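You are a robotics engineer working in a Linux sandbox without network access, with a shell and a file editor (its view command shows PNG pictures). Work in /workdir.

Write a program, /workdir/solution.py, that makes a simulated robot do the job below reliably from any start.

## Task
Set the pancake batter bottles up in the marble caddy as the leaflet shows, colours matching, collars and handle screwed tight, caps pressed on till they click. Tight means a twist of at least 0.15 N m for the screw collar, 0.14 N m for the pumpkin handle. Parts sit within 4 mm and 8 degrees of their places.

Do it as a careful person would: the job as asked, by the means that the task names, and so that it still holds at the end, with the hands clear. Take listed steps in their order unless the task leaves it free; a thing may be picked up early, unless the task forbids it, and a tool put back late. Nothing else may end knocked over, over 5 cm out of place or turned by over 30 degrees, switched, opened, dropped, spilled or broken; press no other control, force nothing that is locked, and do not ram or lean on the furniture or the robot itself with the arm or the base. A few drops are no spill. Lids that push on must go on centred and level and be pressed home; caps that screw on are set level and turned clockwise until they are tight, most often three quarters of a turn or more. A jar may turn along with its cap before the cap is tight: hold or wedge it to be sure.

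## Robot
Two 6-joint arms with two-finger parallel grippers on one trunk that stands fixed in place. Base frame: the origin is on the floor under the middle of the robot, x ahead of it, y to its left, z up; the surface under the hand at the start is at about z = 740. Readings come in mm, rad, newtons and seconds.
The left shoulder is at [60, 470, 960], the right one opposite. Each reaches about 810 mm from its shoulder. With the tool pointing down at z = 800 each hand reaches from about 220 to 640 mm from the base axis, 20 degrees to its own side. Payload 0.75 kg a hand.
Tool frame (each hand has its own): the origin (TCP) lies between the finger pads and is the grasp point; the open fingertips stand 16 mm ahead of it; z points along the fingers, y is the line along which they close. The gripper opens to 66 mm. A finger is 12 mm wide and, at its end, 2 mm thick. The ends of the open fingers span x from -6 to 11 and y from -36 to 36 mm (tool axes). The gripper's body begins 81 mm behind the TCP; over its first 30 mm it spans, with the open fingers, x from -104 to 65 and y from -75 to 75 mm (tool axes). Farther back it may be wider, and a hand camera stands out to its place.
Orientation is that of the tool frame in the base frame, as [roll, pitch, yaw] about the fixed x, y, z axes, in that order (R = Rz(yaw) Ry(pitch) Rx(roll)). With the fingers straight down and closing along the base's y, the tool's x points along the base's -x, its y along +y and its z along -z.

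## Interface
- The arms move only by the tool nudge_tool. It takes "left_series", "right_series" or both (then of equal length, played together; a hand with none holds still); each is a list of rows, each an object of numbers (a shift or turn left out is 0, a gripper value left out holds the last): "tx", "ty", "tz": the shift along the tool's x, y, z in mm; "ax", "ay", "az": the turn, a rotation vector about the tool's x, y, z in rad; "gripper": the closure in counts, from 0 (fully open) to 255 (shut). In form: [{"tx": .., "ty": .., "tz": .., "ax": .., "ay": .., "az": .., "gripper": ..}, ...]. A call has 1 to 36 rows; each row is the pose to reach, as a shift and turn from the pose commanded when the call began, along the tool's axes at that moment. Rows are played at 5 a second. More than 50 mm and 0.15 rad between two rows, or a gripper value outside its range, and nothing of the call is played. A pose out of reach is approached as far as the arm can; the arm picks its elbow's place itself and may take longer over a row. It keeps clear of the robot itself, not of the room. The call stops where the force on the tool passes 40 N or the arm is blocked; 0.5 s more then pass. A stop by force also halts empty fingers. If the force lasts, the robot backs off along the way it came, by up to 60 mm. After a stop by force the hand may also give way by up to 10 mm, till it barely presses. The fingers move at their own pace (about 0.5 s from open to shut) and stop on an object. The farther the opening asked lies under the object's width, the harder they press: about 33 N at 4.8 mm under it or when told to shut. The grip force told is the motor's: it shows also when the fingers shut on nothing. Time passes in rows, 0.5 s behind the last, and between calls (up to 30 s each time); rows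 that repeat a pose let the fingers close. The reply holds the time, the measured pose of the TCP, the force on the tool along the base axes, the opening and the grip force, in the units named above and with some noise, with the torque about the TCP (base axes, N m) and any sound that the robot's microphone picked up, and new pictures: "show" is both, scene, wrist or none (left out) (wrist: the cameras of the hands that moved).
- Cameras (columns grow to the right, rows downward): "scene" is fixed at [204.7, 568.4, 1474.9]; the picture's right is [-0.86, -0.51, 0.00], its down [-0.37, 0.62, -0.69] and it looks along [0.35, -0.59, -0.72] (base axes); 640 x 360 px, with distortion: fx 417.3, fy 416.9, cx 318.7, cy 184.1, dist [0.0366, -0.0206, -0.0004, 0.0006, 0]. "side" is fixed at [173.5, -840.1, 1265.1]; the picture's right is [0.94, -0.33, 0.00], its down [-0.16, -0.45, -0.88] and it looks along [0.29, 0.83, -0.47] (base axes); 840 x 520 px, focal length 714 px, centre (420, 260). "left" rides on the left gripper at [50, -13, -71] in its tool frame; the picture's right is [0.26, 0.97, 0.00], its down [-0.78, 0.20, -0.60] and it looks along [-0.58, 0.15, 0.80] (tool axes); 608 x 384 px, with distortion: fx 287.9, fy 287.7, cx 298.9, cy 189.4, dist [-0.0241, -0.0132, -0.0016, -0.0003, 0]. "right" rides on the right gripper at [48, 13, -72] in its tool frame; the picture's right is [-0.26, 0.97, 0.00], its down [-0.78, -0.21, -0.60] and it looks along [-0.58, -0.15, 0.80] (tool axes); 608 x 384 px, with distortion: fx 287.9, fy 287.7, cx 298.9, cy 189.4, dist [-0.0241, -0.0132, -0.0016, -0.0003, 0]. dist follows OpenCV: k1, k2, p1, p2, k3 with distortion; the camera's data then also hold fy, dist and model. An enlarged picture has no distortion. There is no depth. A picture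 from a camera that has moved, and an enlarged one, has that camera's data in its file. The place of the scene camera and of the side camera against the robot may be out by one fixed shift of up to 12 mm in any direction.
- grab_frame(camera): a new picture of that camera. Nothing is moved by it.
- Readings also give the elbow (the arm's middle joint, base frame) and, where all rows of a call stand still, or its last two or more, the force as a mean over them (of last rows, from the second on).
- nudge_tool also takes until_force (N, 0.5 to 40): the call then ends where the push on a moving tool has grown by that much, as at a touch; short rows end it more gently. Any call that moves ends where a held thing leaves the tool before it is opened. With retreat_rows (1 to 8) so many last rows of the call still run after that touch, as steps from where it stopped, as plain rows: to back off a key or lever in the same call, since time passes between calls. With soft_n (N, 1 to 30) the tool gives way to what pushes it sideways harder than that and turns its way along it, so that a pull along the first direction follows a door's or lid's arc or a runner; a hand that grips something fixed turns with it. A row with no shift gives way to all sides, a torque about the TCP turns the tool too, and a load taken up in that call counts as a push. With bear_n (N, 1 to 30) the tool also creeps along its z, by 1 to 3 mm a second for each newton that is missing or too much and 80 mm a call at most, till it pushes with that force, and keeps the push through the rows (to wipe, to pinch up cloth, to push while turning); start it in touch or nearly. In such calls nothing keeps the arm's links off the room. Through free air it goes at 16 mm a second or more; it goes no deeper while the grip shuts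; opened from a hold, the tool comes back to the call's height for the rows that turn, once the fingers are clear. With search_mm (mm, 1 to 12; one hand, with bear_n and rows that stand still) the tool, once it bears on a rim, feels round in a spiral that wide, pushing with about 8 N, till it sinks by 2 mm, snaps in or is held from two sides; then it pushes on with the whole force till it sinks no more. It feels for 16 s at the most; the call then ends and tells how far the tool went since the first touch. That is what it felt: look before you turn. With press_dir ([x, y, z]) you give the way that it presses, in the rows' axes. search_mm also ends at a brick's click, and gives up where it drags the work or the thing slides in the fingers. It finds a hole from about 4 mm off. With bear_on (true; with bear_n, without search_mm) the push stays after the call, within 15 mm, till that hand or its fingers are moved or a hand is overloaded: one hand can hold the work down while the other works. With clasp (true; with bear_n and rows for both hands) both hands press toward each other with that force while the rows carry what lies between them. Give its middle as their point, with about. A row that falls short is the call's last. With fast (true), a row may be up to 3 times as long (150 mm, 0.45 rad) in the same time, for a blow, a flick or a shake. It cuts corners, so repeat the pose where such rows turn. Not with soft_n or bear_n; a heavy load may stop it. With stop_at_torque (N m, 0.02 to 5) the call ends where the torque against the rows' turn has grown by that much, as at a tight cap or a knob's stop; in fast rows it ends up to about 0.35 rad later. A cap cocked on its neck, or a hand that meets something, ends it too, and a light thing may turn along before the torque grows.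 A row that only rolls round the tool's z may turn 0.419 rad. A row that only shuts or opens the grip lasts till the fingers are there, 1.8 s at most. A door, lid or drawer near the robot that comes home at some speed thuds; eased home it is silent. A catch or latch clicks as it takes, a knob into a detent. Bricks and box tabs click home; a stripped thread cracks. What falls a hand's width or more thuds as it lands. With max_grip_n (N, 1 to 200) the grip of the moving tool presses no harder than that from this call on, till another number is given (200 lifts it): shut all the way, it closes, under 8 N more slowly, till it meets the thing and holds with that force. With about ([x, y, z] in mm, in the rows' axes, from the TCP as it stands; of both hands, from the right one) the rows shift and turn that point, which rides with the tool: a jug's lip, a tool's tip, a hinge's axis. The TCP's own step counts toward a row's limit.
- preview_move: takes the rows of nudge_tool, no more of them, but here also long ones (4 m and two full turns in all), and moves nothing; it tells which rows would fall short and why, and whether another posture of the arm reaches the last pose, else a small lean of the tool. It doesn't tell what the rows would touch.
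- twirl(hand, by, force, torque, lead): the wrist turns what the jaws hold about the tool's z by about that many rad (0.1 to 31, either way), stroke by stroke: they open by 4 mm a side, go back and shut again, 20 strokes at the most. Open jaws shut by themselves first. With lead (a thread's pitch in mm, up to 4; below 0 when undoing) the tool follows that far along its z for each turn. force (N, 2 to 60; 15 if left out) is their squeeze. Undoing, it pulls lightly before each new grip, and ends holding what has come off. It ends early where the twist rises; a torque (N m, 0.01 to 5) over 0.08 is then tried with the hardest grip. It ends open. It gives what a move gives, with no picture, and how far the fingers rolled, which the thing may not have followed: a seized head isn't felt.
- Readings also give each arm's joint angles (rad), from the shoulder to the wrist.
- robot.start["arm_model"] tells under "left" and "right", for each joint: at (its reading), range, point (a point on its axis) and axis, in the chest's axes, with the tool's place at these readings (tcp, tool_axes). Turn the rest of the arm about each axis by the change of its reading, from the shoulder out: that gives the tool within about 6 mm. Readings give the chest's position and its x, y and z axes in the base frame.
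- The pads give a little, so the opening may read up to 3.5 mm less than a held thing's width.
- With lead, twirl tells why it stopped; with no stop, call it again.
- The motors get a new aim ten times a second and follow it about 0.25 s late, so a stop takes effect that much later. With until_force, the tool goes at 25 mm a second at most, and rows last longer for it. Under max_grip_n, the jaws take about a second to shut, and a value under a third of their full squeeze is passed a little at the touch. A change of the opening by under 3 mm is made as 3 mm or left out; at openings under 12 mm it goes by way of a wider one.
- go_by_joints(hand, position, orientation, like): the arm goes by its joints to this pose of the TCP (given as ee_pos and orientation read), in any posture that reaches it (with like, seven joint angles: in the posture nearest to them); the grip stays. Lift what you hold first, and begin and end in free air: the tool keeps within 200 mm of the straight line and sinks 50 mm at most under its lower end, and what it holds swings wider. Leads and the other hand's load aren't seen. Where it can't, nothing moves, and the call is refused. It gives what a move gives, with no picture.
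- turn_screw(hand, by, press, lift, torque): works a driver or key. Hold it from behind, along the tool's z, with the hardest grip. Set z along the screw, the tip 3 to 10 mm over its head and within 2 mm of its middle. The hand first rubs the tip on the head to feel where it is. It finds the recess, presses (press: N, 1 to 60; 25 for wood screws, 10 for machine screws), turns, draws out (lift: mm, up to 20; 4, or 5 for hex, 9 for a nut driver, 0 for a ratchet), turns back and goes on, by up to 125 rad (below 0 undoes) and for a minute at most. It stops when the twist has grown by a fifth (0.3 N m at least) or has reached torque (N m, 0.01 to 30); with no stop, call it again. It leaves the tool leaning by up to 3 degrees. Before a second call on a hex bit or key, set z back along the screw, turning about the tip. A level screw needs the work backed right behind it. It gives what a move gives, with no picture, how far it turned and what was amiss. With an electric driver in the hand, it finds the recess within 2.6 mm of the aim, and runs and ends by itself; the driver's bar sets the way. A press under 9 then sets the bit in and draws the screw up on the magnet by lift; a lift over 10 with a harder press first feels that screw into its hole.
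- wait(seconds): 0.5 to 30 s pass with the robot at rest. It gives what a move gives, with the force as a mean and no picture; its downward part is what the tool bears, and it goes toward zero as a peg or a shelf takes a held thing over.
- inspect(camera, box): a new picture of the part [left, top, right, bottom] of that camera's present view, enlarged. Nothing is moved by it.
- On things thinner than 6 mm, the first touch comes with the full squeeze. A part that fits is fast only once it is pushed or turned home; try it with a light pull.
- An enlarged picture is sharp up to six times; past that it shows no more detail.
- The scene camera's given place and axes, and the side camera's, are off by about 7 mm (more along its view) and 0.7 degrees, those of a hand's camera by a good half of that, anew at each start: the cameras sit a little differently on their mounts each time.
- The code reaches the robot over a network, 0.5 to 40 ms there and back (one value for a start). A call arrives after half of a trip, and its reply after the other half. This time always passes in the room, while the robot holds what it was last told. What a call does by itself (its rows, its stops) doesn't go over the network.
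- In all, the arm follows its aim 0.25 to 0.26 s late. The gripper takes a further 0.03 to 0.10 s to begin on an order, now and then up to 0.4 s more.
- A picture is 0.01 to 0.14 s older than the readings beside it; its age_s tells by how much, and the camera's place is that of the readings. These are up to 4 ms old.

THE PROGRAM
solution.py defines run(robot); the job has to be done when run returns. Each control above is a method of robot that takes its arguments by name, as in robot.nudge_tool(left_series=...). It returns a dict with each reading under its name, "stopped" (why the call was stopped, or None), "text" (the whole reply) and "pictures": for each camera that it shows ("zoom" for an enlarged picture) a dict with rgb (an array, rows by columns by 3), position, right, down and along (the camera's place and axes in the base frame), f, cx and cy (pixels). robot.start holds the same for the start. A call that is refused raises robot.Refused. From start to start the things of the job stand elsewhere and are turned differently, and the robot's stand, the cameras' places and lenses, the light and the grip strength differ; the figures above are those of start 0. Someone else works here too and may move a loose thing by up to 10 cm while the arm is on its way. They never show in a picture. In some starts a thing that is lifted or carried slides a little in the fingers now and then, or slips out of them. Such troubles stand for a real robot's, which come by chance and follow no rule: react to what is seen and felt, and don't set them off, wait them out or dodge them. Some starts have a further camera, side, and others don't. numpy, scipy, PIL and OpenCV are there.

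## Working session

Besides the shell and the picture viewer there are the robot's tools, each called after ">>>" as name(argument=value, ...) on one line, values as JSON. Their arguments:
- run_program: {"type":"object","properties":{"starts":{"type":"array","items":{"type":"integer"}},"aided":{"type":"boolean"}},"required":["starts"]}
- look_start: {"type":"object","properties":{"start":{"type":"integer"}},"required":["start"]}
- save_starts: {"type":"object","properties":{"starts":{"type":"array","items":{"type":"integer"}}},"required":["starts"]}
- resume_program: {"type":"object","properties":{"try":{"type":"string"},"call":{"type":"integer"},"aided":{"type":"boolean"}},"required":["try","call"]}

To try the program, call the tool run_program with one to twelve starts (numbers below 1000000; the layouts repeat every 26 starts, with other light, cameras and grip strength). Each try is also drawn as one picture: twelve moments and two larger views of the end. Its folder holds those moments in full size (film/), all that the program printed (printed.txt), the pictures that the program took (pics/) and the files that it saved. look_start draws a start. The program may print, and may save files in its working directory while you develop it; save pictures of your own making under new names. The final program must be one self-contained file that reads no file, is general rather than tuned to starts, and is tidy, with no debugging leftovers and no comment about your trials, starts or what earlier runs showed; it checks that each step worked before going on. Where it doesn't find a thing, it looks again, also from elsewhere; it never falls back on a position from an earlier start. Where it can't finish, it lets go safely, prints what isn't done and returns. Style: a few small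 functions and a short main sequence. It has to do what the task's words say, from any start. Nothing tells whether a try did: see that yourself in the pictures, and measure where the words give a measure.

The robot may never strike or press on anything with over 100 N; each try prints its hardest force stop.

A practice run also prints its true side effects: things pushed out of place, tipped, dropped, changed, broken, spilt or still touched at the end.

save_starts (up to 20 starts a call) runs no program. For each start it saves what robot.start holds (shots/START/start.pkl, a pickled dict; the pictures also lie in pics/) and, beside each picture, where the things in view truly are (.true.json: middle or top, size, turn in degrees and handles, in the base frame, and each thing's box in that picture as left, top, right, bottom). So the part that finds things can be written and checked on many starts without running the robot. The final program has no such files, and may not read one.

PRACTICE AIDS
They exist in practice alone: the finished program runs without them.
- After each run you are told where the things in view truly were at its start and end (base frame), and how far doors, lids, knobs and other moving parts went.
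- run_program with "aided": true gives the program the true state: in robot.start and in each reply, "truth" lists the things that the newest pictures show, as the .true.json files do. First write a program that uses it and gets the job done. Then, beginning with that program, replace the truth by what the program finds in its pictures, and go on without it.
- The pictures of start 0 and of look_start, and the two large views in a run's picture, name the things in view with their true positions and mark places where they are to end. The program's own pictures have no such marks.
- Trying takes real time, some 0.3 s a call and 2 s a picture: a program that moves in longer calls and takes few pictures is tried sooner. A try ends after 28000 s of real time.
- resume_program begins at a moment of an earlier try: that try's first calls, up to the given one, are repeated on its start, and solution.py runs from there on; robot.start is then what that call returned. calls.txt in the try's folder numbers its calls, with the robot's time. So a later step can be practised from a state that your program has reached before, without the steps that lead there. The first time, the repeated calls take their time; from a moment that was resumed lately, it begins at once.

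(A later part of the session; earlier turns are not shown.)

```bash
cd /workdir && cat old/dev_a.py old/dev_b.py old/dev_c.py old/dev_d.py; cat tmp/d2.py; cat tools/lib.py tools/off.py tools/fake.py tools/layouts.py
```

```text
def plan(cell,t,dst,base=(),arms=None):
    best=(-9,)
    for a in arms or cell.arms:
        E1,E2=grasp_ease(a,t,t.pose,cell.blocks(t)),grasp_ease(a,t,dst,cell.blocks(t,*base)); n=4 if t.kind=='bottle' else 72
        A,B=E1.reshape(37,n,-1),E2.reshape(37,n,-1)
        E=np.minimum(A.max(1),B.max(1))-0.3*SLANTS[:,None]; i,j=np.unravel_index(E.argmax(),E.shape)
        if E.max()>best[0]: best=(E.max(),a,SLANTS[i],HEADINGS.reshape(n,-1)[A[i,:,j].argmax(),j],HEADINGS.reshape(n,-1)[B[i,:,j].argmax(),j])
    log('plan',t,best[0],best[1].name,np.degrees(best[2:])); return best[1:]
def pick(cell,arm,t,heading,slant,force=200):
    G=grasp(t.kind,heading,slant); cell.go(arm,shift(z=30)@t.pose@G,OPEN)
    pt=(t.pose@G)[:3,3]; V=cell.close_ups([arm],pt-10*UP,70); P=t.pose
    a0=agreement(t,V,cell.besides(t)); PRIOR[0]=[P]; off,sd=fit([t],V,[[2,2,.5,.002,.002,.02 if t.kind=='bottle' else 1e-4]],cell.besides(t))
    log('hover look',t,a0,agreement(t,V,cell.besides(t)),as_step(np.linalg.inv(P)@t.pose),sd[:3]); shot('hover',V,[t],cell.besides(t),off)
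    T=t.pose@G; arm.follow(arm.line(arm.tool,shift(z=15)@T),opening(t.kind)); arm.settle(shift(z=15)@T,1.5,4)
    arm.follow(arm.line(arm.tool,T,5)); arm.settle(T,1.0,1.2); log('at grasp',arm.tool[:3,3]-T[:3,3],arm.force)
    arm.grip(0,force); log('gripped',arm.width,arm.squeeze,arm.tool[:3,3]-T[:3,3])
    arm.held,arm.grasp=t,np.linalg.inv(arm.tool)@t.pose
    arm.follow(arm.line(arm.tool,shift(z=HOVER)@T)); log('lifted',arm.width,arm.force,arm.tool[:3,3]-T[:3,3])
def align(cell,arm,t,base,seat,gap,span,rounds=2):
    for k in range(rounds):
        t.pose=arm.tool@arm.grasp; pt=(base.pose@seat)[:3,3]
        V=cell.close_ups([arm,cell.other(arm)],(pt+t.pose[:3,3])/2+span/6*UP,span); t.pose=P=arm.tool@arm.grasp; B=base.pose
        PRIOR[0]=[P,B]; off,sd=fit([t,base],V,[[2.5,2.5,4,.05,.05,.05 if t.kind=='bottle' else 1e-4],[.7,.7,.5,.004,.004,.004]],cell.besides(t,base))
        arm.grasp=np.linalg.inv(arm.tool)@t.pose; shot('align',V,[t,base],cell.besides(t,base),off)
        rel=np.linalg.inv(base.pose@seat)@t.pose; spin=np.arctan2(rel[1,0],rel[0,0])
        d=[1,1,1,57,57,57]; log('align',t,'inhand',as_step(np.linalg.inv(P)@t.pose)*d,'base',as_step(np.linalg.inv(B)@base.pose)*d,'off',off.ravel(),'\n      rel',rel[:3,3],np.degrees(rel[:2,2]),agreement(t,V,cell.besides(t)),agreement(base,V,cell.besides(base)))
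        if t.kind=='bottle': spin=np.round(spin/(np.pi/2))*np.pi/2
        S=base.pose@seat@turn(2,spin)@np.linalg.inv(arm.grasp)
        base.pose=B@as_pose(as_step(np.linalg.inv(B)@base.pose)*.5)
        arm.settle(shift(z=gap)@S,0.4,2.5); log('   settled',arm.tool[:3,3]-S[:3,3])
    return S
def lower(arm,S,heights):
    for h in heights:
        T=shift(z=h)@S; arm.follow(arm.line(arm.tool,T,3)); log('   down',h,arm.tool[:3,3]-S[:3,3],arm.force,arm.torque,arm.width)
def push(arm,S,forces):
    q=arm.solve(S)
    for f in forces:
        aim=q-arm.sag(q)+arm.strain(q,f)+np.sign(arm.strain(q,1))*arm.slack(q)*[0,1,1,0,0,0]
        arm.play(list(np.linspace(arm.aim,aim,4)[1:])+[aim]*2); log('   push',f,arm.tool[:3,3]-S[:3,3],np.degrees(as_step(np.linalg.inv(S)@arm.tool)[3:]),arm.force,arm.torque,arm.width)
        pickle.dump((arm.q,arm.aim,arm.force,arm.torque,arm.forward(arm.q),arm.jacobian(arm.q),arm.sag(arm.q)),open('push.pkl','ab'))
def let_go(cell,arm,t):
    aim=arm.q-arm.sag(arm.q); arm.play(list(np.linspace(arm.aim,aim,3)[1:])); t.pose=arm.tool@arm.grasp; arm.grip(opening(t.kind)); arm.held=None
    arm.follow(arm.line(arm.tool,shift(z=HOVER)@arm.tool))
def check(cell,obs,t,base,seat,span):
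    V=cell.close_ups([obs],t.pose[:3,3]+span/6*UP,span); PRIOR[0]=[t.pose,base.pose]; B=base.pose
    off,sd=fit([t,base],V,[[1,1,3,.03,.03,1e-4],[.7,.7,.5,.004,.004,.004]],cell.besides(t,base)); shot('done',V,[t,base],cell.besides(t,base),off)
    rel=np.linalg.inv(base.pose@seat)@t.pose; log('placed',t,rel[:3,3],np.degrees(rel[:2,2]),agreement(t,V,cell.besides(t))); base.pose=B; t.pose=B@seat@rel
def run(robot):
    cell=resume(robot); cad=cell.things[0]
    for c in COLOURS: get(cell,'bottle',c)[0].pose=cad.pose@shift(*POCKETS[c],8)
    N=get(cell,'nozzle')
    for c,t in zip(COLOURS,N):
        b=get(cell,'bottle',c)[0]; seat=shift(z=102)
        arm,slant,h0,h1=plan(cell,t,b.pose@seat,[b]); obs=cell.other(arm)
        cell.park(obs); pick(cell,arm,t,h0,slant)
        cell.go(arm,shift(z=18)@b.pose@seat@grasp('nozzle',h1,slant)); t.pose=arm.tool@arm.grasp
        cell.watch(obs,(b.pose@seat)[:3,3]+15*UP,b); save(cell,'n_'+c)
        S=align(cell,arm,t,b,seat,13,80)
        lower(arm,S,[9]); arm.settle(shift(z=9)@S,.4,3); lower(arm,S,[4,0,-4]); let_go(cell,arm,t)
        check(cell,obs,t,b,seat,70); cell.park(obs)
    cell.park(arm); save(cell,'s2')
def window(cell,t,pose,base,arms=None):
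    best=(-1,)
    for a in arms or cell.arms:
        E=ease(a,pose@grasp(t.kind,HEADINGS,SLANTS[:13,None]),GRIPS[t.kind][1]+14,cell.blocks(t,*base),10)
        for i,row in enumerate(E):
            ok=np.r_[row,row]>0.1; n=0
            for j,o in enumerate(ok):
                n=n+1 if o else 0
                if n>best[0]: best=(n,a,SLANTS[i],j*5*DEG,(j-n+1)*5*DEG)
    log('window',t,best[1].name,np.degrees(best[2:])); return best[1:]
def arc(arm,pose,kind,slant,h0,h1,dz=0,step=5*DEG):
    return [arm.solve(shift(z=dz)@pose@grasp(kind,h,slant)) for h in np.linspace(h0,h1,int(abs(h1-h0)/step)+2)[1:]]
def state(arm,pose):
    rel=np.linalg.inv(pose)@arm.tool@shift(x=2,z=16-GRIPS['collar'][2])
    return f'{rel[:3,3]} h {np.degrees(np.arctan2(rel[1,1],rel[0,1]))%360-90:.1f} F{arm.force} T{arm.torque} w{arm.width} {arm.squeeze}'
def tr(cell,name): return [(t['centre'],t.get('yaw'),t.get('tilt')) for t in cell.robot.last if t['name']==name and t['centre'][2]>800]
def run(robot):
    cell=resume(robot); arm=cell.arms[1]; log([k for k in robot.start])
    arm.follow(arm.line(arm.tool,shift(z=40)@arm.tool)); arm.play([arm.q-arm.sag(arm.q)])
    log(arm.q,arm.slack(arm.q)*1e3)
    for j,st,n in((3,1.5,7),(4,1.,7),(5,2,7),(1,3,8),(2,2,8),(0,1.2,7)):
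        a0,q0=arm.aim.copy(),arm.q.copy(); A=[];Q=[]
        for k in list(range(1,n+1))+list(range(n-1,-n-1,-1))+list(range(-n+1,n+1))+[0]:
            a=a0.copy(); a[j]+=k*st*1e-3; arm.play([a]); A.append(k*st); Q.append((arm.q-q0)*1e3)
        Q=np.array(Q); log('joint',j,'others',np.ptp(Q,axis=0)); log(' '.join(f'{a:.0f}:{q:.1f}' for a,q in zip(A,Q[:,j])))
exec(open('/workdir/tools/lib.py').read())
ims=[]
for s in map(int,sys.argv[1:]):
    arms,views,zs,truth=load(f'runs/010_start{s}'); views=views[2:]; t0=time.time()
    T=[Thing('caddy')]+[Thing('bottle',c) for c in COLOURS]+[Thing(k,c) for k in('collar','cap') for c in COLOURS]+[Thing('handle')]+[Thing('nozzle') for c in COLOURS]
    out=[]
    for i,t in enumerate(T):
        if i==0 or t.kind!=T[i-1].kind: sh=votes(views,T[:i])
        sc=find(t,views,sh,T[:i]); mid=carry(t.pose,np.array([[0,0,87.5 if t.kind=='handle' else 0]]))[0]
        if i==0: off=mid[:2]-[x for x in truth if x['name']=='marble caddy'][0]['centre'][:2]
        d=min(np.linalg.norm(mid[:2]-off-x['centre'][:2]) for x in truth if KIND.get(x['name'])==t.kind)
        out.append(f'{t.kind[:3]} {sc:.2f} {d:.0f}'+(f' L{np.degrees(lean(t.pose)):.0f}' if lean(t.pose)>.1 else ''))
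    print(s,round(time.time()-t0),' | '.join(out))
    C=clutter(votes(views,T),Sightings(views).points(),T); im=np.zeros((720,1360,3),np.uint8)
    for B,col in((C,0),(columns(T),1)):
        for x,y,r,z in B[np.argsort(B[:,3])]: c=[0,0,0]; c[col]=int(min(255,60+(z-740))); c[2]=int(min(255,max(0,z-840))); cv2.circle(im,(int(680-y),int(900-x)),int(r),c,-1)
    ims.append(cv2.resize(im,None,fx=.5,fy=.5,interpolation=cv2.INTER_AREA)); print(len(C))
mont(ims,3)
import pickle,sys,glob,time,os
exec(''.join(open(f).read() for f in sorted(glob.glob('/workdir/src/[1-9]*.py'))))
np.set_printoptions(precision=2, suppress=True, linewidth=170)
class R: pass
def load(d):
    start,log,z=pickle.load(open(d+'/log.pkl','rb')); r=R(); r.start=start
    arms=[Arm(r,'left'),Arm(r,'right')]; views=[]
    for rep in [start]+log:
        for a in arms: a.read(rep)
        views+=[View(a,rep['pictures'][a.name],arms) for a in arms]
    zs=[View(a,p,arms) for a,p in zip(arms,z)]
    if os.path.exists(d+'/cal.pkl'):
        for a,(zz,m) in zip(arms,pickle.load(open(d+'/cal.pkl','rb'))): a.zero,a.mount=zz,m
        for v in views+zs: v.place()
    truth={}
    for rep in [start]+log:
        for t in rep['truth']: truth[(t['name'],tuple(t['centre']))]=t
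    return arms,views,zs,list(truth.values())

def draw(view,things,others=(),off=(0,0),gamma=0.8,up=1):
    im=cv2.resize((255*(view.rgb/255.)**gamma).astype(np.uint8),None,fx=up,fy=up,interpolation=cv2.INTER_CUBIC)
    for t in things:
        p,n,_=outline(t,view,[o for o in (*things,*others) if o is not t])
        for u in (view.project(p)+.5)*up-.5: cv2.circle(im,tuple((u*16).astype(int)),10,(255,0,0),-1,cv2.LINE_AA,4)
    return im
def mont(ims,cols,f='tmp/m.png'):
    ims=list(ims)+[ims[0]*0]*(-len(ims)%cols)
    cv2.imwrite(f,np.vstack([np.hstack(ims[i:i+cols]) for i in range(0,len(ims),cols)])[...,::-1])
KIND={'batter bottle':'bottle','piping nozzle':'nozzle','screw collar':'collar','nozzle cap':'cap','pumpkin handle':'handle','marble caddy':'caddy','handle rest':'rest'}
import json
def layout(s):
    T={}
    fs=sorted(glob.glob(f'/workdir/shots/{s}/pics/*.true.json'),key=lambda f:-sum(t['name'] in KIND for t in json.load(open(f))['things']))
    for f in fs:
        for t in json.load(open(f))['things']: T[(t['name'],tuple(t['centre']))]=t
    things=[]; cols={k:['orange','green','purple'] for k in('bottle','collar','cap')}; blocks=[]
    c=[t for t in T.values() if t['name']=='marble caddy'][0]['centre']
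    for t in T.values():
        k=KIND.get(t['name'])
        if k in(None,'rest'): continue
        P=shift(*t['centre'][:2],740)@turn(2,0 if k=='caddy' else t['yaw']*DEG)
        if k=='handle': P=shift(*t['centre'])@turn(2,(t['yaw']-90)*DEG)@turn(1,t['tilt']*DEG)@shift(z=-87.5)
        things.append(Thing(k,cols[k].pop(0) if k in cols else None,P))
    blocks.append((c[0]+110,c[1]+300,43,780))
    L=[t for t in T.values() if t['name']=='leaflet' and abs(t['centre'][1]-c[1])<200]
    P=shift(*L[0]['centre'][:2])@turn(2,(L[0]['yaw']+90)*DEG) if L else shift(c[0]+245,c[1]+20)
    for y in np.linspace(-200,200,21):
        for h in np.linspace(20,265,10): blocks.append((*carry(P,np.array([[-96+h*.57,y,0]]))[0,:2],14,740+h))
    for x in np.arange(-110,130,27):
        for y in np.arange(470,620,27): blocks.append((c[0]+x,c[1]+y,15,845 if x>-70 else 785))
    r=R(); r.start=pickle.load(open(f'/workdir/shots/{s}/start.pkl','rb'))
    return [Arm(r,'left'),Arm(r,'right')],things,np.array(blocks)
import glob,json,sys
exec(''.join(open(f).read() for f in sorted(glob.glob('/workdir/src/[1-9]*.py'))+['/workdir/tools/dev.py']))
log=print
class R: start=None; Refused=Exception
def state(path): return restore(R(),path)[0]
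def pic(path):
    j=json.load(open(path+'.json')); j['rgb']=cv2.imread(path+'.png')[...,::-1].copy(); return j
def mont(ims,cols,f='/workdir/tmp/m.png'):
    ims=list(ims)+[ims[0]*0]*(-len(ims)%cols)
    cv2.imwrite(f,np.vstack([np.hstack(ims[i:i+cols]) for i in range(0,len(ims),cols)])[...,::-1])
D6=np.array([1,1,1,57.3,57.3,57.3])
"""Smoke test: replays a recorded survey, then moves ideally and shows grey pictures.  usage: fake.py [survey run dir]"""
import sys,os,runpy,pickle,numpy as np
from scipy.spatial.transform import Rotation as Ro
os.chdir('/workdir'); D=sys.argv[1] if len(sys.argv)>1 else 'runs/010_start0'
start,LOG,Z=pickle.load(open(D+'/log.pkl','rb')); G=runpy.run_path('solution.py')
os.makedirs('tmp/fake',exist_ok=True); os.chdir('tmp/fake'); os.system('rm -f *.png log.txt texts.txt')
class Robot:
    class Refused(Exception): pass
    def __init__(s):
        s.start=start; s.k=0; s.t=0; s.arms={h:G['Arm'](s,h) for h in('left','right')}; s.w={'left':66.,'right':66.}
    def reply(s):
        r={'stopped':None,'text':'','time_s':s.t,'pictures':{},'truth':[]}
        for h,a in s.arms.items():
            T=a.forward(a.q); r[h+'_ee_pos']=T[:3,3]; r[h+'_orientation']=Ro.from_matrix(T[:3,:3]).as_euler('xyz')
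            r[h+'_joint angles']=np.insert(a.q*[-a.side,1,1,-a.side,1,-a.side],2,0); r[h+'_force']=r[h+'_ft_torque']=[0,0,0]; r[h+'_grip_width']=s.w[h]; r[h+'_finger_force']=0
        return r
    def pic(s,h,box=(0,0,608,384)):
        a=s.arms[h]; C=a.forward(a.q)@a.eye; k=608/(box[2]-box[0])
        return dict(rgb=np.full((384,608,3),128,np.uint8),position=C[:3,3],right=C[:3,0],down=C[:3,1],along=C[:3,2],f=288*k,cx=(299-box[0])*k,cy=(189-box[1])*k)
    def nudge_tool(s,show=None,**kw):
        if show and s.k<len(LOG):
            r=LOG[s.k]; s.k+=1
            for a in s.arms.values(): a.read(r); a.aim=a.q-a.sag(a.q)
            return r
        for h,a in s.arms.items():
            rows=kw.get(h+'_series')
            if rows is None: continue
            assert 1<=len(rows)<=36; P=[G['as_pose'](np.array([r.get(k,0) for k in G['ROW_KEYS']])) for r in rows]
            for A,B in zip([np.eye(4)]+P,P):
                st=G['as_step'](np.linalg.inv(A)@B); assert np.linalg.norm(st[:3])<=50 and np.linalg.norm(st[3:])<=.15,st
            aim=G['joints_for'](a.shoulder,a.forward(a.aim)@P[-1]); assert not np.isnan(aim).any()
            a.aim=aim; q=aim+a.sag(a.q); a.q=np.clip(a.q,q-a.slack(q),q+a.slack(q)); s.t+=.5+len(rows)/5
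            for r in rows:
                if 'gripper' in r: s.w[h]=66*(1-r['gripper']/255) if r['gripper']<255 else 20.
        r=s.reply()
        if show: r['pictures']={h:s.pic(h) for h in s.arms}
        return r
    def wait(s,seconds): s.t+=seconds; return s.reply()
    def inspect(s,camera,box): return {'text':'','pictures':{'zoom':s.pic(camera,box)}}
    def grab_frame(s,camera): return {'text':'','pictures':{camera:s.pic(camera)}}
r=Robot(); G['run'](r); print('ok',r.t)
import json,glob,pickle,numpy as np
from PIL import Image
for s in range(26):
    th={}
    for f in glob.glob(f'shots/{s}/pics/*.true.json'):
        for t in json.load(open(f))['things']:
            th[(t['name'],tuple(t['centre']))]=t
    d=pickle.load(open(f'shots/{s}/start.pkl','rb'))
    print('==',s,list(d['pictures']),d['left_ee_pos'],d['right_ee_pos'],d['chest position'],d['arm_model']['left']['point'][1])
    names=sorted(set(k[0] for k in th))
    for n in names:
        print('   ',n,' '.join(f"({t['centre'][0]:.0f},{t['centre'][1]:.0f},{t['centre'][2]:.0f}|{t['yaw']:.0f})" for k,t in th.items() if k[0]==n), set(tuple(t['size']) for k,t in th.items() if k[0]==n))
```

```bash
cd /workdir && python3 tools/layouts.py; ls runs; ls start0/pics; cat start0/pics/000_scene.json | head -50
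```

```text
== 0 ['scene', 'right', 'left', 'side'] [277.3, 81.9, 1055.9] [412.4, -214.2, 981.5] [0.1, -0.1, 960.0] [60.0, 470.0, 0.0]
    batter bottle (351,92,795|-144) (703,204,795|6) (346,-27,795|-175) {(44.0, 44.0, 110.0)}
    leaflet (785,-51,873|-91) {(420.0, 193.0, 265.0)}
    marble caddy (540,-10,765|-90) {(200.0, 200.0, 50.0)}
    nozzle cap (582,-151,751|147) (647,-150,751|147) (504,-214,751|-144) {(16.0, 16.0, 21.0)}
    piping nozzle (606,-236,759|133) (459,-154,759|-93) (456,-207,759|137) {(26.0, 26.0, 38.0)}
    pumpkin handle (395,235,755|-87) {(42.0, 42.0, 175.0)}
    screw collar (483,-388,750|-132) (590,-317,750|-23) (692,-317,750|48) {(38.0, 38.0, 20.0)}
== 1 ['scene', 'right', 'left', 'side'] [260.1, 129.5, 1074.3] [335.6, -108.2, 1010.0] [0.1, -0.0, 959.9] [60.0, 470.0, 0.0]
    batter bottle (361,332,795|172) (510,255,795|100) (375,62,795|-166) {(44.0, 44.0, 110.0)}
    marble caddy (540,90,765|-90) {(200.0, 200.0, 50.0)}
    nozzle cap (586,-295,751|-88) (600,-143,751|-58) (348,-54,751|-12) {(16.0, 16.0, 21.0)}
    piping nozzle (421,276,759|102) (258,-83,759|39) (545,-46,759|-79) {(26.0, 26.0, 38.0)}
    pumpkin handle (735,413,755|43) {(42.0, 42.0, 175.0)}
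    screw collar (490,-210,750|153) (470,-98,750|39) (693,-198,750|154) {(38.0, 38.0, 20.0)}
== 2 ['scene', 'right', 'left', 'side'] [384.9, 160.4, 960.8] [368.8, -194.7, 1001.2] [-0.0, -0.0, 960.0] [60.0, 470.0, 0.0]
    batter bottle (483,230,795|-19) (645,88,795|6) (511,81,795|-99) {(44.0, 44.0, 110.0)}
    handle rest (650,240,760|-90) {(64.0, 64.0, 40.0)}
    marble caddy (540,-60,765|-90) {(200.0, 200.0, 50.0)}
    nozzle cap (657,-285,751|145) (406,-68,751|-8) (469,-195,751|-101) {(16.0, 16.0, 21.0)}
    piping nozzle (348,-40,759|173) (264,-213,759|-124) (587,-299,759|122) {(26.0, 26.0, 38.0)}
    pumpkin handle (567,241,755|165) {(42.0, 42.0, 175.0)}
    screw collar (627,-408,750|7) (318,-327,750|143) (385,-186,750|-96) {(38.0, 38.0, 20.0)}
    sugar pumpkin (430,390,769|-90) {(32.0, 32.0, 45.0)}
== 3 ['scene', 'right', 'left', 'side'] [392.7, 210.3, 995.0] [332.8, -116.6, 982.2] [0.0, 0.1, 960.1] [60.0, 470.0, 0.0]
    batter bottle (666,242,795|-35) (525,330,795|-14) (468,433,795|-165) {(44.0, 44.0, 110.0)}
    handle rest (700,390,760|-90) {(64.0, 64.0, 40.0)}
    marble caddy (590,90,765|-90) {(200.0, 200.0, 50.0)}
    nozzle cap (562,-46,751|-166) (446,-200,751|16) (508,-174,751|151) {(16.0, 16.0, 21.0)}
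    piping nozzle (477,-63,759|64) (399,49,759|138) (436,-14,759|-6) {(26.0, 26.0, 38.0)}
    pumpkin handle (625,358,755|-154) {(42.0, 42.0, 175.0)}
    screw collar (682,-174,750|-87) (621,-287,750|141) (540,-261,750|88) {(38.0, 38.0, 20.0)}
    sugar pumpkin (480,540,769|-90) {(32.0, 32.0, 45.0)}
== 4 ['scene', 'right', 'left', 'side'] [269.1, 107.4, 1062.3] [371.8, -189.1, 1019.2] [-0.1, -0.1, 960.0] [60.0, 470.0, 0.0]
    batter bottle (760,318,795|119) (554,164,795|49) (337,64,795|-43) {(44.0, 44.0, 110.0)}
    marble caddy (540,-10,765|-90) {(200.0, 200.0, 50.0)}
    nozzle cap (566,-167,751|52) (433,-163,751|-136) (584,-250,751|4) {(16.0, 16.0, 21.0)}
    piping nozzle (467,-241,759|90) (490,-150,759|-167) (701,-345,759|154) {(26.0, 26.0, 38.0)}
    pumpkin handle (338,226,755|4) {(42.0, 42.0, 175.0)}
    screw collar (546,-307,750|160) (326,-230,750|-25) (322,-10,750|-156) {(38.0, 38.0, 20.0)}
== 5 ['scene', 'right', 'left', 'side'] [392.6, 250.2, 1052.5] [322.3, -144.2, 1030.7] [0.1, 0.0, 960.1] [60.0, 470.0, 0.0]
    batter bottle (472,301,795|138) (758,290,795|9) (566,297,795|-97) {(44.0, 44.0, 110.0)}
    handle rest (650,390,760|-90) {(64.0, 64.0, 40.0)}
    marble caddy (540,90,765|-90) {(200.0, 200.0, 50.0)}
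    nozzle cap (503,-36,751|162) (586,-83,751|-153) (480,-76,751|-170) {(16.0, 16.0, 21.0)}
    piping nozzle (524,-129,759|-73) (460,-179,759|-40) (303,13,759|-142) {(26.0, 26.0, 38.0)}
    pumpkin handle (745,428,755|-7) {(42.0, 42.0, 175.0)}
    screw collar (586,-237,750|38) (363,-115,750|143) (380,136,750|-13) {(38.0, 38.0, 20.0)}
    sugar pumpkin (430,540,769|-90) {(32.0, 32.0, 45.0)}
== 6 ['scene', 'right', 'left', 'side'] [325.4, 138.4, 998.9] [259.2, -129.8, 1090.9] [-0.0, 0.0, 959.9] [60.0, 470.0, 0.0]
    batter bottle (514,201,795|-56) (422,141,795|-61) (396,257,795|33) {(44.0, 44.0, 110.0)}
    handle rest (650,290,760|-90) {(64.0, 64.0, 40.0)}
    marble caddy (540,-10,765|-90) {(200.0, 200.0, 50.0)}
    nozzle cap (724,-327,751|-62) (608,-220,751|-10) (288,-201,751|69) {(16.0, 16.0, 21.0)}
    piping nozzle (589,-159,759|-3) (353,-48,759|76) (541,-243,759|-31) {(26.0, 26.0, 38.0)}
    pumpkin handle (538,367,766|36) {(42.0, 42.0, 175.0)}
    screw collar (415,-231,750|-72) (445,-161,750|148) (473,-301,750|113) {(38.0, 38.0, 20.0)}
    sugar pumpkin (404,435,769|-86) {(32.0, 32.0, 45.0)}
== 7 ['scene', 'right', 'left', 'side'] [372.5, 187.9, 981.4] [272.3, -95.2, 1056.4] [0.1, 0.0, 960.0] [60.0, 470.0, 0.0]
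    batter bottle (446,340,795|124) (569,241,795|162) (639,262,795|-90) {(44.0, 44.0, 110.0)}
    handle rest (650,340,760|-90) {(64.0, 64.0, 40.0)}
    marble caddy (540,40,765|-90) {(200.0, 200.0, 50.0)}
    nozzle cap (560,-176,751|-46) (396,-20,751|-91) (562,-300,751|128) {(16.0, 16.0, 21.0)}
    piping nozzle (647,-312,759|172) (408,-210,759|-136) (648,-169,759|77) {(26.0, 26.0, 38.0)}
    pumpkin handle (385,160,755|2) {(42.0, 42.0, 175.0)}
    screw collar (475,-321,750|16) (302,-161,750|-178) (504,-119,750|87) {(38.0, 38.0, 20.0)}
    sugar pumpkin (430,490,769|-90) {(32.0, 32.0, 45.0)}
== 8 ['scene', 'right', 'left', 'side'] [326.4, 137.0, 1002.5] [383.2, -163.7, 981.8] [-0.1, -0.1, 960.3] [60.0, 470.0, 0.0]
    batter bottle (374,293,795|-137) (352,30,795|139) (546,186,795|42) {(44.0, 44.0, 110.0)}
    leaflet (791,-46,873|-88) {(420.0, 193.0, 265.0)}
    marble caddy (540,-10,765|-90) {(200.0, 200.0, 50.0)}
    nozzle cap (358,-60,751|-87) (699,-323,751|118) (643,-340,751|-150) {(16.0, 16.0, 21.0)}
    piping nozzle (627,-150,759|8) (351,-343,759|23) (433,-307,759|84) {(26.0, 26.0, 38.0)}
    pumpkin handle (731,304,755|-9) {(42.0, 42.0, 175.0)}
    screw collar (516,-149,750|78) (546,-219,750|49) (279,-158,750|132) {(38.0, 38.0, 20.0)}
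    sugar pumpkin (430,440,769|-90) {(32.0, 32.0, 45.0)}
== 9 ['scene', 'right', 'left', 'side'] [345.5, 236.6, 1082.1] [340.4, -89.4, 1036.6] [-0.0, -0.1, 960.1] [60.0, 470.0, 0.0]
    batter bottle (375,276,795|98) (480,358,795|24) (389,136,795|-176) {(44.0, 44.0, 110.0)}
    marble caddy (540,90,765|-90) {(200.0, 200.0, 50.0)}
    nozzle cap (386,-171,751|36) (542,-222,751|-140) (362,-129,751|-160) {(16.0, 16.0, 21.0)}
    piping nozzle (615,-185,759|-25) (433,-89,759|-31) (484,-93,759|-6) {(26.0, 26.0, 38.0)}
    pumpkin handle (575,327,755|169) {(42.0, 42.0, 175.0)}
    screw collar (291,-29,750|-64) (318,134,750|102) (565,-107,750|-136) {(38.0, 38.0, 20.0)}
    sugar pumpkin (430,540,769|-90) {(32.0, 32.0, 45.0)}
== 10 ['scene', 'right', 'left', 'side'] [336.8, 108.3, 1039.1] [348.2, -231.1, 1036.0] [0.1, 0.1, 960.0] [60.0, 470.0, 0.0]
    batter bottle (378,-37,795|106) (641,161,795|123) (515,166,795|-89) {(44.0, 44.0, 110.0)}
    marble caddy (540,-10,765|-90) {(200.0, 200.0, 50.0)}
    nozzle cap (648,-385,751|-36) (405,-225,751|-105) (453,-138,751|35) {(16.0, 16.0, 21.0)}
    piping nozzle (531,-159,759|104) (615,-172,759|-177) (310,-174,759|-121) {(26.0, 26.0, 38.0)}
    pumpkin handle (568,358,755|-78) {(42.0, 42.0, 175.0)}
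    screw collar (636,-278,750|-63) (321,28,750|101) (453,-338,750|-171) {(38.0, 38.0, 20.0)}
    sugar pumpkin (430,440,769|-90) {(32.0, 32.0, 45.0)}
== 11 ['scene', 'right', 'left', 'side'] [285.0, 49.0, 1037.8] [378.0, -303.2, 1062.5] [-0.0, 0.0, 960.0] [60.0, 470.0, 0.0]
    batter bottle (614,90,795|-114) (576,305,795|-102) (537,238,795|-178) {(44.0, 44.0, 110.0)}
    marble caddy (590,-60,765|-90) {(200.0, 200.0, 50.0)}
    nozzle cap (404,-228,751|-26) (539,-265,751|39) (671,-264,751|-34) {(16.0, 16.0, 21.0)}
    piping nozzle (388,-25,759|124) (352,-296,759|50) (675,-380,759|-137) {(26.0, 26.0, 38.0)}
    pumpkin handle (641,154,755|-95) {(42.0, 42.0, 175.0)}
    screw collar (577,-208,750|-13) (621,-285,750|13) (382,-121,750|-40) {(38.0, 38.0, 20.0)}
== 12 ['scene', 'right', 'left', 'side'] [344.4, 74.3, 958.8] [350.0, -228.0, 1016.4] [-0.1, 0.0, 959.9] [60.0, 470.0, 0.0]
    batter bottle (344,112,795|96) (516,366,795|-62) (405,252,795|-132) {(44.0, 44.0, 110.0)}
    handle rest (650,340,760|-90) {(64.0, 64.0, 40.0)}
    leaflet (762,34,873|-89) {(420.0, 193.0, 265.0)}
    marble caddy (540,40,765|-90) {(200.0, 200.0, 50.0)}
    nozzle cap (621,-118,751|95) (367,-251,751|107) (400,-90,751|53) {(16.0, 16.0, 21.0)}
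    piping nozzle (625,-210,759|-69) (600,-265,759|23) (534,-221,759|7) {(26.0, 26.0, 38.0)}
    pumpkin handle (558,199,755|-127) {(42.0, 42.0, 175.0)}
    screw collar (616,-354,750|35) (424,-151,750|-92) (447,-267,750|-171) {(38.0, 38.0, 20.0)}
== 13 ['scene', 'right', 'left', 'side'] [409.2, 211.7, 993.0] [325.3, -715.8, 993.3] [0.0, -0.0, 959.9] [60.0, 470.0, 0.0]
    batter bottle (360,158,795|126) (508,414,795|-38) (404,365,795|-32) {(44.0, 44.0, 110.0)}
    handle rest (650,390,760|-90) {(64.0, 64.0, 40.0)}
    marble caddy (540,90,765|-90) {(200.0, 200.0, 50.0)}
    nozzle cap (525,-281,751|-14) (461,-197,751|-93) (657,-54,751|-8) {(16.0, 16.0, 21.0)}
    piping nozzle (607,-123,759|-44) (644,-235,759|-151) (626,-286,759|124) {(26.0, 26.0, 38.0)}
    pumpkin handle (615,289,755|-63) {(42.0, 42.0, 175.0)}
    screw collar (338,-85,750|10) (438,-113,750|71) (704,-205,750|-121) {(38.0, 38.0, 20.0)}
    sugar pumpkin (430,540,769|-90) {(32.0, 32.0, 45.0)}
== 14 ['scene', 'right', 'left', 'side'] [272.3, 98.6, 1056.0] [263.6, -119.3, 1090.3] [0.0, -0.1, 959.9] [60.0, 470.0, 0.0]
    batter bottle (445,136,795|-135) (541,196,795|78) (497,300,795|-46) {(44.0, 44.0, 110.0)}
    marble caddy (540,-60,765|-90) {(200.0, 200.0, 50.0)}
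    nozzle cap (458,-457,751|154) (393,-134,751|63) (517,-292,751|-33) {(16.0, 16.0, 21.0)}
    piping nozzle (436,213,759|-68) (659,-299,759|135) (314,-144,759|-44) {(26.0, 26.0, 38.0)}
    pumpkin handle (757,266,755|-131) {(42.0, 42.0, 175.0)}
    screw collar (572,-271,750|136) (347,-15,750|62) (457,-240,750|93) {(38.0, 38.0, 20.0)}
    sugar pumpkin (430,390,769|-90) {(32.0, 32.0, 45.0)}
== 15 ['scene', 'right', 'left', 'side'] [336.7, 106.0, 992.1] [388.3, -240.5, 1011.4] [-0.0, 0.0, 960.0] [60.0, 470.0, 0.0]
    batter bottle (726,286,795|52) (484,109,795|2) (376,-100,795|79) {(44.0, 44.0, 110.0)}
    handle rest (650,190,760|-90) {(64.0, 64.0, 40.0)}
    marble caddy (540,-110,765|-90) {(200.0, 200.0, 50.0)}
    nozzle cap (359,-484,751|104) (405,-173,751|-29) (432,-450,751|87) {(16.0, 16.0, 21.0)}
    piping nozzle (345,-335,759|73) (474,-267,759|169) (496,-375,759|105) {(26.0, 26.0, 38.0)}
    pumpkin handle (427,192,755|-98) {(42.0, 42.0, 175.0)}
    screw collar (327,-234,750|117) (417,-322,750|-83) (716,-348,750|83) {(38.0, 38.0, 20.0)}
    sugar pumpkin (430,340,769|-90) {(32.0, 32.0, 45.0)}
== 16 ['scene', 'right', 'left', 'side'] [334.5, 114.0, 1017.2] [362.0, -208.4, 1033.0] [-0.1, -0.0, 959.9] [60.0, 470.0, 0.0]
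    batter bottle (389,12,795|166) (512,417,795|84) (795,380,795|-18) {(44.0, 44.0, 110.0)}
    marble caddy (540,90,765|-90) {(200.0, 200.0, 50.0)}
    nozzle cap (623,-200,751|36) (673,-171,751|-167) (645,-51,751|-10) {(16.0, 16.0, 21.0)}
    piping nozzle (499,-91,759|80) (277,-127,759|-27) (412,-131,759|98) {(26.0, 26.0, 38.0)}
    pumpkin handle (492,262,755|-16) {(42.0, 42.0, 175.0)}
    screw collar (556,-251,750|-23) (285,-7,750|41) (371,223,750|17) {(38.0, 38.0, 20.0)}
== 17 ['scene', 'right', 'left', 'side'] [326.3, 137.0, 1054.5] [263.6, -118.7, 1075.9] [-0.1, 0.1, 959.9] [60.0, 470.0, 0.0]
    batter bottle (610,367,795|-101) (356,116,795|-147) (574,255,795|35) {(44.0, 44.0, 110.0)}
    marble caddy (540,-10,765|-90) {(200.0, 200.0, 50.0)}
    nozzle cap (436,-151,751|-26) (607,-204,751|4) (527,-190,751|124) {(16.0, 16.0, 21.0)}
    piping nozzle (469,-250,759|174) (347,-91,759|-99) (376,-225,759|106) {(26.0, 26.0, 38.0)}
    pumpkin handle (423,273,755|-79) {(42.0, 42.0, 175.0)}
    screw collar (726,-336,750|-43) (563,-283,750|72) (423,-400,750|135) {(38.0, 38.0, 20.0)}
    sugar pumpkin (430,440,769|-90) {(32.0, 32.0, 45.0)}
== 18 ['scene', 'right', 'left', 'side'] [331.6, 121.3, 1030.1] [360.0, -211.6, 1048.5] [-0.0, -0.0, 960.0] [60.0, 470.0, 0.0]
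    batter bottle (487,147,795|165) (785,235,795|30) (740,341,795|-159) {(44.0, 44.0, 110.0)}
    marble caddy (540,-10,765|-90) {(200.0, 200.0, 50.0)}
    nozzle cap (442,-195,751|-151) (518,-170,751|118) (628,-154,751|90) {(16.0, 16.0, 21.0)}
    piping nozzle (647,-342,759|-95) (385,-58,759|117) (573,-173,759|152) {(26.0, 26.0, 38.0)}
    pumpkin handle (418,278,766|-47) {(42.0, 42.0, 175.0)}
    roof biscuit (432,443,792|-97) {(136.0, 7.0, 93.0)}
    screw collar (452,-272,750|36) (277,-48,750|-16) (522,-300,750|80) {(38.0, 38.0, 20.0)}
    sugar pumpkin (312,367,769|-97) {(32.0, 32.0, 45.0)}
== 19 ['scene', 'right', 'left', 'side'] [335.6, 109.8, 1010.1] [319.8, -150.3, 1047.0] [-0.2, 0.0, 960.0] [60.0, 470.0, 0.0]
    batter bottle (336,34,795|163) (433,147,795|-51) (618,158,795|-118) {(44.0, 44.0, 110.0)}
    handle rest (650,290,760|-90) {(64.0, 64.0, 40.0)}
    marble caddy (540,-10,765|-90) {(200.0, 200.0, 50.0)}
    nozzle cap (549,-387,751|-23) (611,-186,751|173) (370,-189,751|59) {(16.0, 16.0, 21.0)}
    piping nozzle (458,-142,759|-96) (608,-225,759|170) (530,-183,759|7) {(26.0, 26.0, 38.0)}
    pumpkin handle (397,294,755|-89) {(42.0, 42.0, 175.0)}
    screw collar (374,-100,750|31) (623,-344,750|-64) (442,-323,750|149) {(38.0, 38.0, 20.0)}
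    sugar pumpkin (430,440,769|-90) {(32.0, 32.0, 45.0)}
== 20 ['scene', 'right', 'left', 'side'] [268.1, 110.5, 1065.8] [367.8, -197.5, 1019.1] [0.1, -0.0, 960.0] [60.0, 470.0, 0.0]
    batter bottle (432,194,795|-77) (464,297,795|-120) (530,149,795|53) {(44.0, 44.0, 110.0)}
    marble caddy (540,-10,765|-90) {(200.0, 200.0, 50.0)}
    nozzle cap (527,-304,751|1) (488,-220,751|-40) (331,-248,751|-74) {(16.0, 16.0, 21.0)}
    piping nozzle (382,58,759|-3) (414,-338,759|33) (472,-385,759|-144) {(26.0, 26.0, 38.0)}
    pumpkin handle (685,225,755|129) {(42.0, 42.0, 175.0)}
    screw collar (329,-117,750|18) (631,-314,750|176) (593,-233,750|38) {(38.0, 38.0, 20.0)}
== 21 ['scene', 'right', 'left', 'side'] [361.8, 208.3, 987.7] [336.7, -105.0, 1045.3] [-0.0, 0.3, 960.2] [60.0, 470.0, 0.0]
    batter bottle (394,174,795|-20) (509,284,795|11) (630,257,795|-97) {(44.0, 44.0, 110.0)}
    handle rest (650,340,760|-90) {(64.0, 64.0, 40.0)}
    marble caddy (540,40,765|-90) {(200.0, 200.0, 50.0)}
    nozzle cap (545,-197,751|-68) (603,-181,751|-61) (641,-141,751|-8) {(16.0, 16.0, 21.0)}
    piping nozzle (447,-117,759|33) (359,-24,759|18) (512,-148,759|-33) {(26.0, 26.0, 38.0)}
    pumpkin handle (344,346,755|114) {(42.0, 42.0, 175.0)}
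    screw collar (489,-296,750|106) (383,-153,750|16) (425,-345,750|21) {(38.0, 38.0, 20.0)}
    sugar pumpkin (430,490,769|-90) {(32.0, 32.0, 45.0)}
== 22 ['scene', 'right', 'left', 'side'] [382.7, 267.8, 1071.5] [349.6, -37.1, 1004.2] [-0.1, -0.0, 960.0] [60.0, 470.0, 0.0]
    batter bottle (419,310,795|-102) (478,241,795|-75) (599,307,795|79) {(44.0, 44.0, 110.0)}
    handle rest (650,390,760|-90) {(64.0, 64.0, 40.0)}
    marble caddy (540,90,765|-90) {(200.0, 200.0, 50.0)}
    nozzle cap (649,-189,751|26) (419,-110,751|11) (538,-253,751|-117) {(16.0, 16.0, 21.0)}
    piping nozzle (417,-244,759|-163) (562,-119,759|60) (487,-245,759|163) {(26.0, 26.0, 38.0)}
    pumpkin handle (741,331,755|-47) {(42.0, 42.0, 175.0)}
    screw collar (399,206,750|92) (385,110,750|60) (362,-67,750|-90) {(38.0, 38.0, 20.0)}
    sugar pumpkin (430,540,769|-90) {(32.0, 32.0, 45.0)}
== 23 ['scene', 'right', 'left', 'side'] [332.7, 120.8, 1020.1] [364.1, -204.2, 1033.4] [0.0, 0.2, 959.9] [60.0, 470.0, 0.0]
    batter bottle (397,197,795|-123) (499,312,795|-1) (472,175,795|-8) {(44.0, 44.0, 110.0)}
    handle rest (650,290,760|-90) {(64.0, 64.0, 40.0)}
    marble caddy (540,-10,765|-90) {(200.0, 200.0, 50.0)}
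    nozzle cap (689,-368,751|-176) (748,-327,751|68) (369,-220,751|-177) {(16.0, 16.0, 21.0)}
    piping nozzle (598,-274,759|-32) (427,-327,759|-53) (417,-243,759|51) {(26.0, 26.0, 38.0)}
    pumpkin handle (592,155,755|-163) {(42.0, 42.0, 175.0)}
    screw collar (539,-189,750|-13) (525,-353,750|-17) (653,-183,750|-159) {(38.0, 38.0, 20.0)}
    sugar pumpkin (430,440,769|-90) {(32.0, 32.0, 45.0)}
== 24 ['scene', 'right', 'left', 'side'] [319.5, 153.2, 1048.3] [412.3, -221.8, 987.6] [0.2, 0.1, 959.9] [60.0, 470.0, 0.0]
    batter bottle (393,93,795|86) (474,319,795|-39) (503,419,795|19) {(44.0, 44.0, 110.0)}
    marble caddy (540,90,765|-90) {(200.0, 200.0, 50.0)}
    nozzle cap (429,-145,751|38) (515,-299,751|47) (284,18,751|18) {(16.0, 16.0, 21.0)}
    piping nozzle (647,-68,759|-106) (395,-272,759|-95) (449,-74,759|91) {(26.0, 26.0, 38.0)}
    pumpkin handle (787,344,755|-153) {(42.0, 42.0, 175.0)}
    screw collar (340,-4,750|123) (588,-167,750|171) (446,-202,750|174) {(38.0, 38.0, 20.0)}
== 25 ['scene', 'right', 'left', 'side'] [339.9, 97.5, 1032.5] [321.5, -147.7, 1049.4] [0.1, 0.1, 960.0] [60.0, 470.0, 0.0]
    batter bottle (464,155,795|-16) (572,224,795|13) (387,325,795|-26) {(44.0, 44.0, 110.0)}
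    marble caddy (540,-10,765|-90) {(200.0, 200.0, 50.0)}
    nozzle cap (639,-138,751|-39) (558,-184,751|18) (554,-246,751|-108) {(16.0, 16.0, 21.0)}
    piping nozzle (416,-268,759|-15) (634,-243,759|-79) (473,-200,759|-10) {(26.0, 26.0, 38.0)}
    pumpkin handle (310,134,755|77) {(42.0, 42.0, 175.0)}
    screw collar (387,36,750|-39) (464,-424,750|9) (351,-92,750|104) {(38.0, 38.0, 20.0)}
    sugar pumpkin (430,440,769|-90) {(32.0, 32.0, 45.0)}
003_start0
004_start0
005_start0
005_start15
005_start2
006_start0
007_start0
007_start17
007_start6
008_start100
008_start3
009_start100
009_start3
010_start0
010_start1
010_start2
010_start3
010_start4
010_start5
010_start6
010_start7
011_start0
011_start4
011_start7
012_start0
012_start4
012_start7
013_start7
014_start7
015_start7
016_start7
017_start7
000_left.json
000_left.png
000_right.json
000_right.png
000_scene.json
000_scene.png
000_side.json
000_side.png
{"position": [204.7, 568.4, 1474.9], "right": [-0.8598, -0.5106, 0.0], "down": [-0.369, 0.6213, -0.6912], "along": [0.353, -0.5943, -0.7226], "f": 417.3, "cx": 318.7, "cy": 184.1, "fy": 416.9, "dist": [0.0366, -0.0206, -0.0004, 0.0006, 0], "model": "radial", "age_s": 0.041}
```

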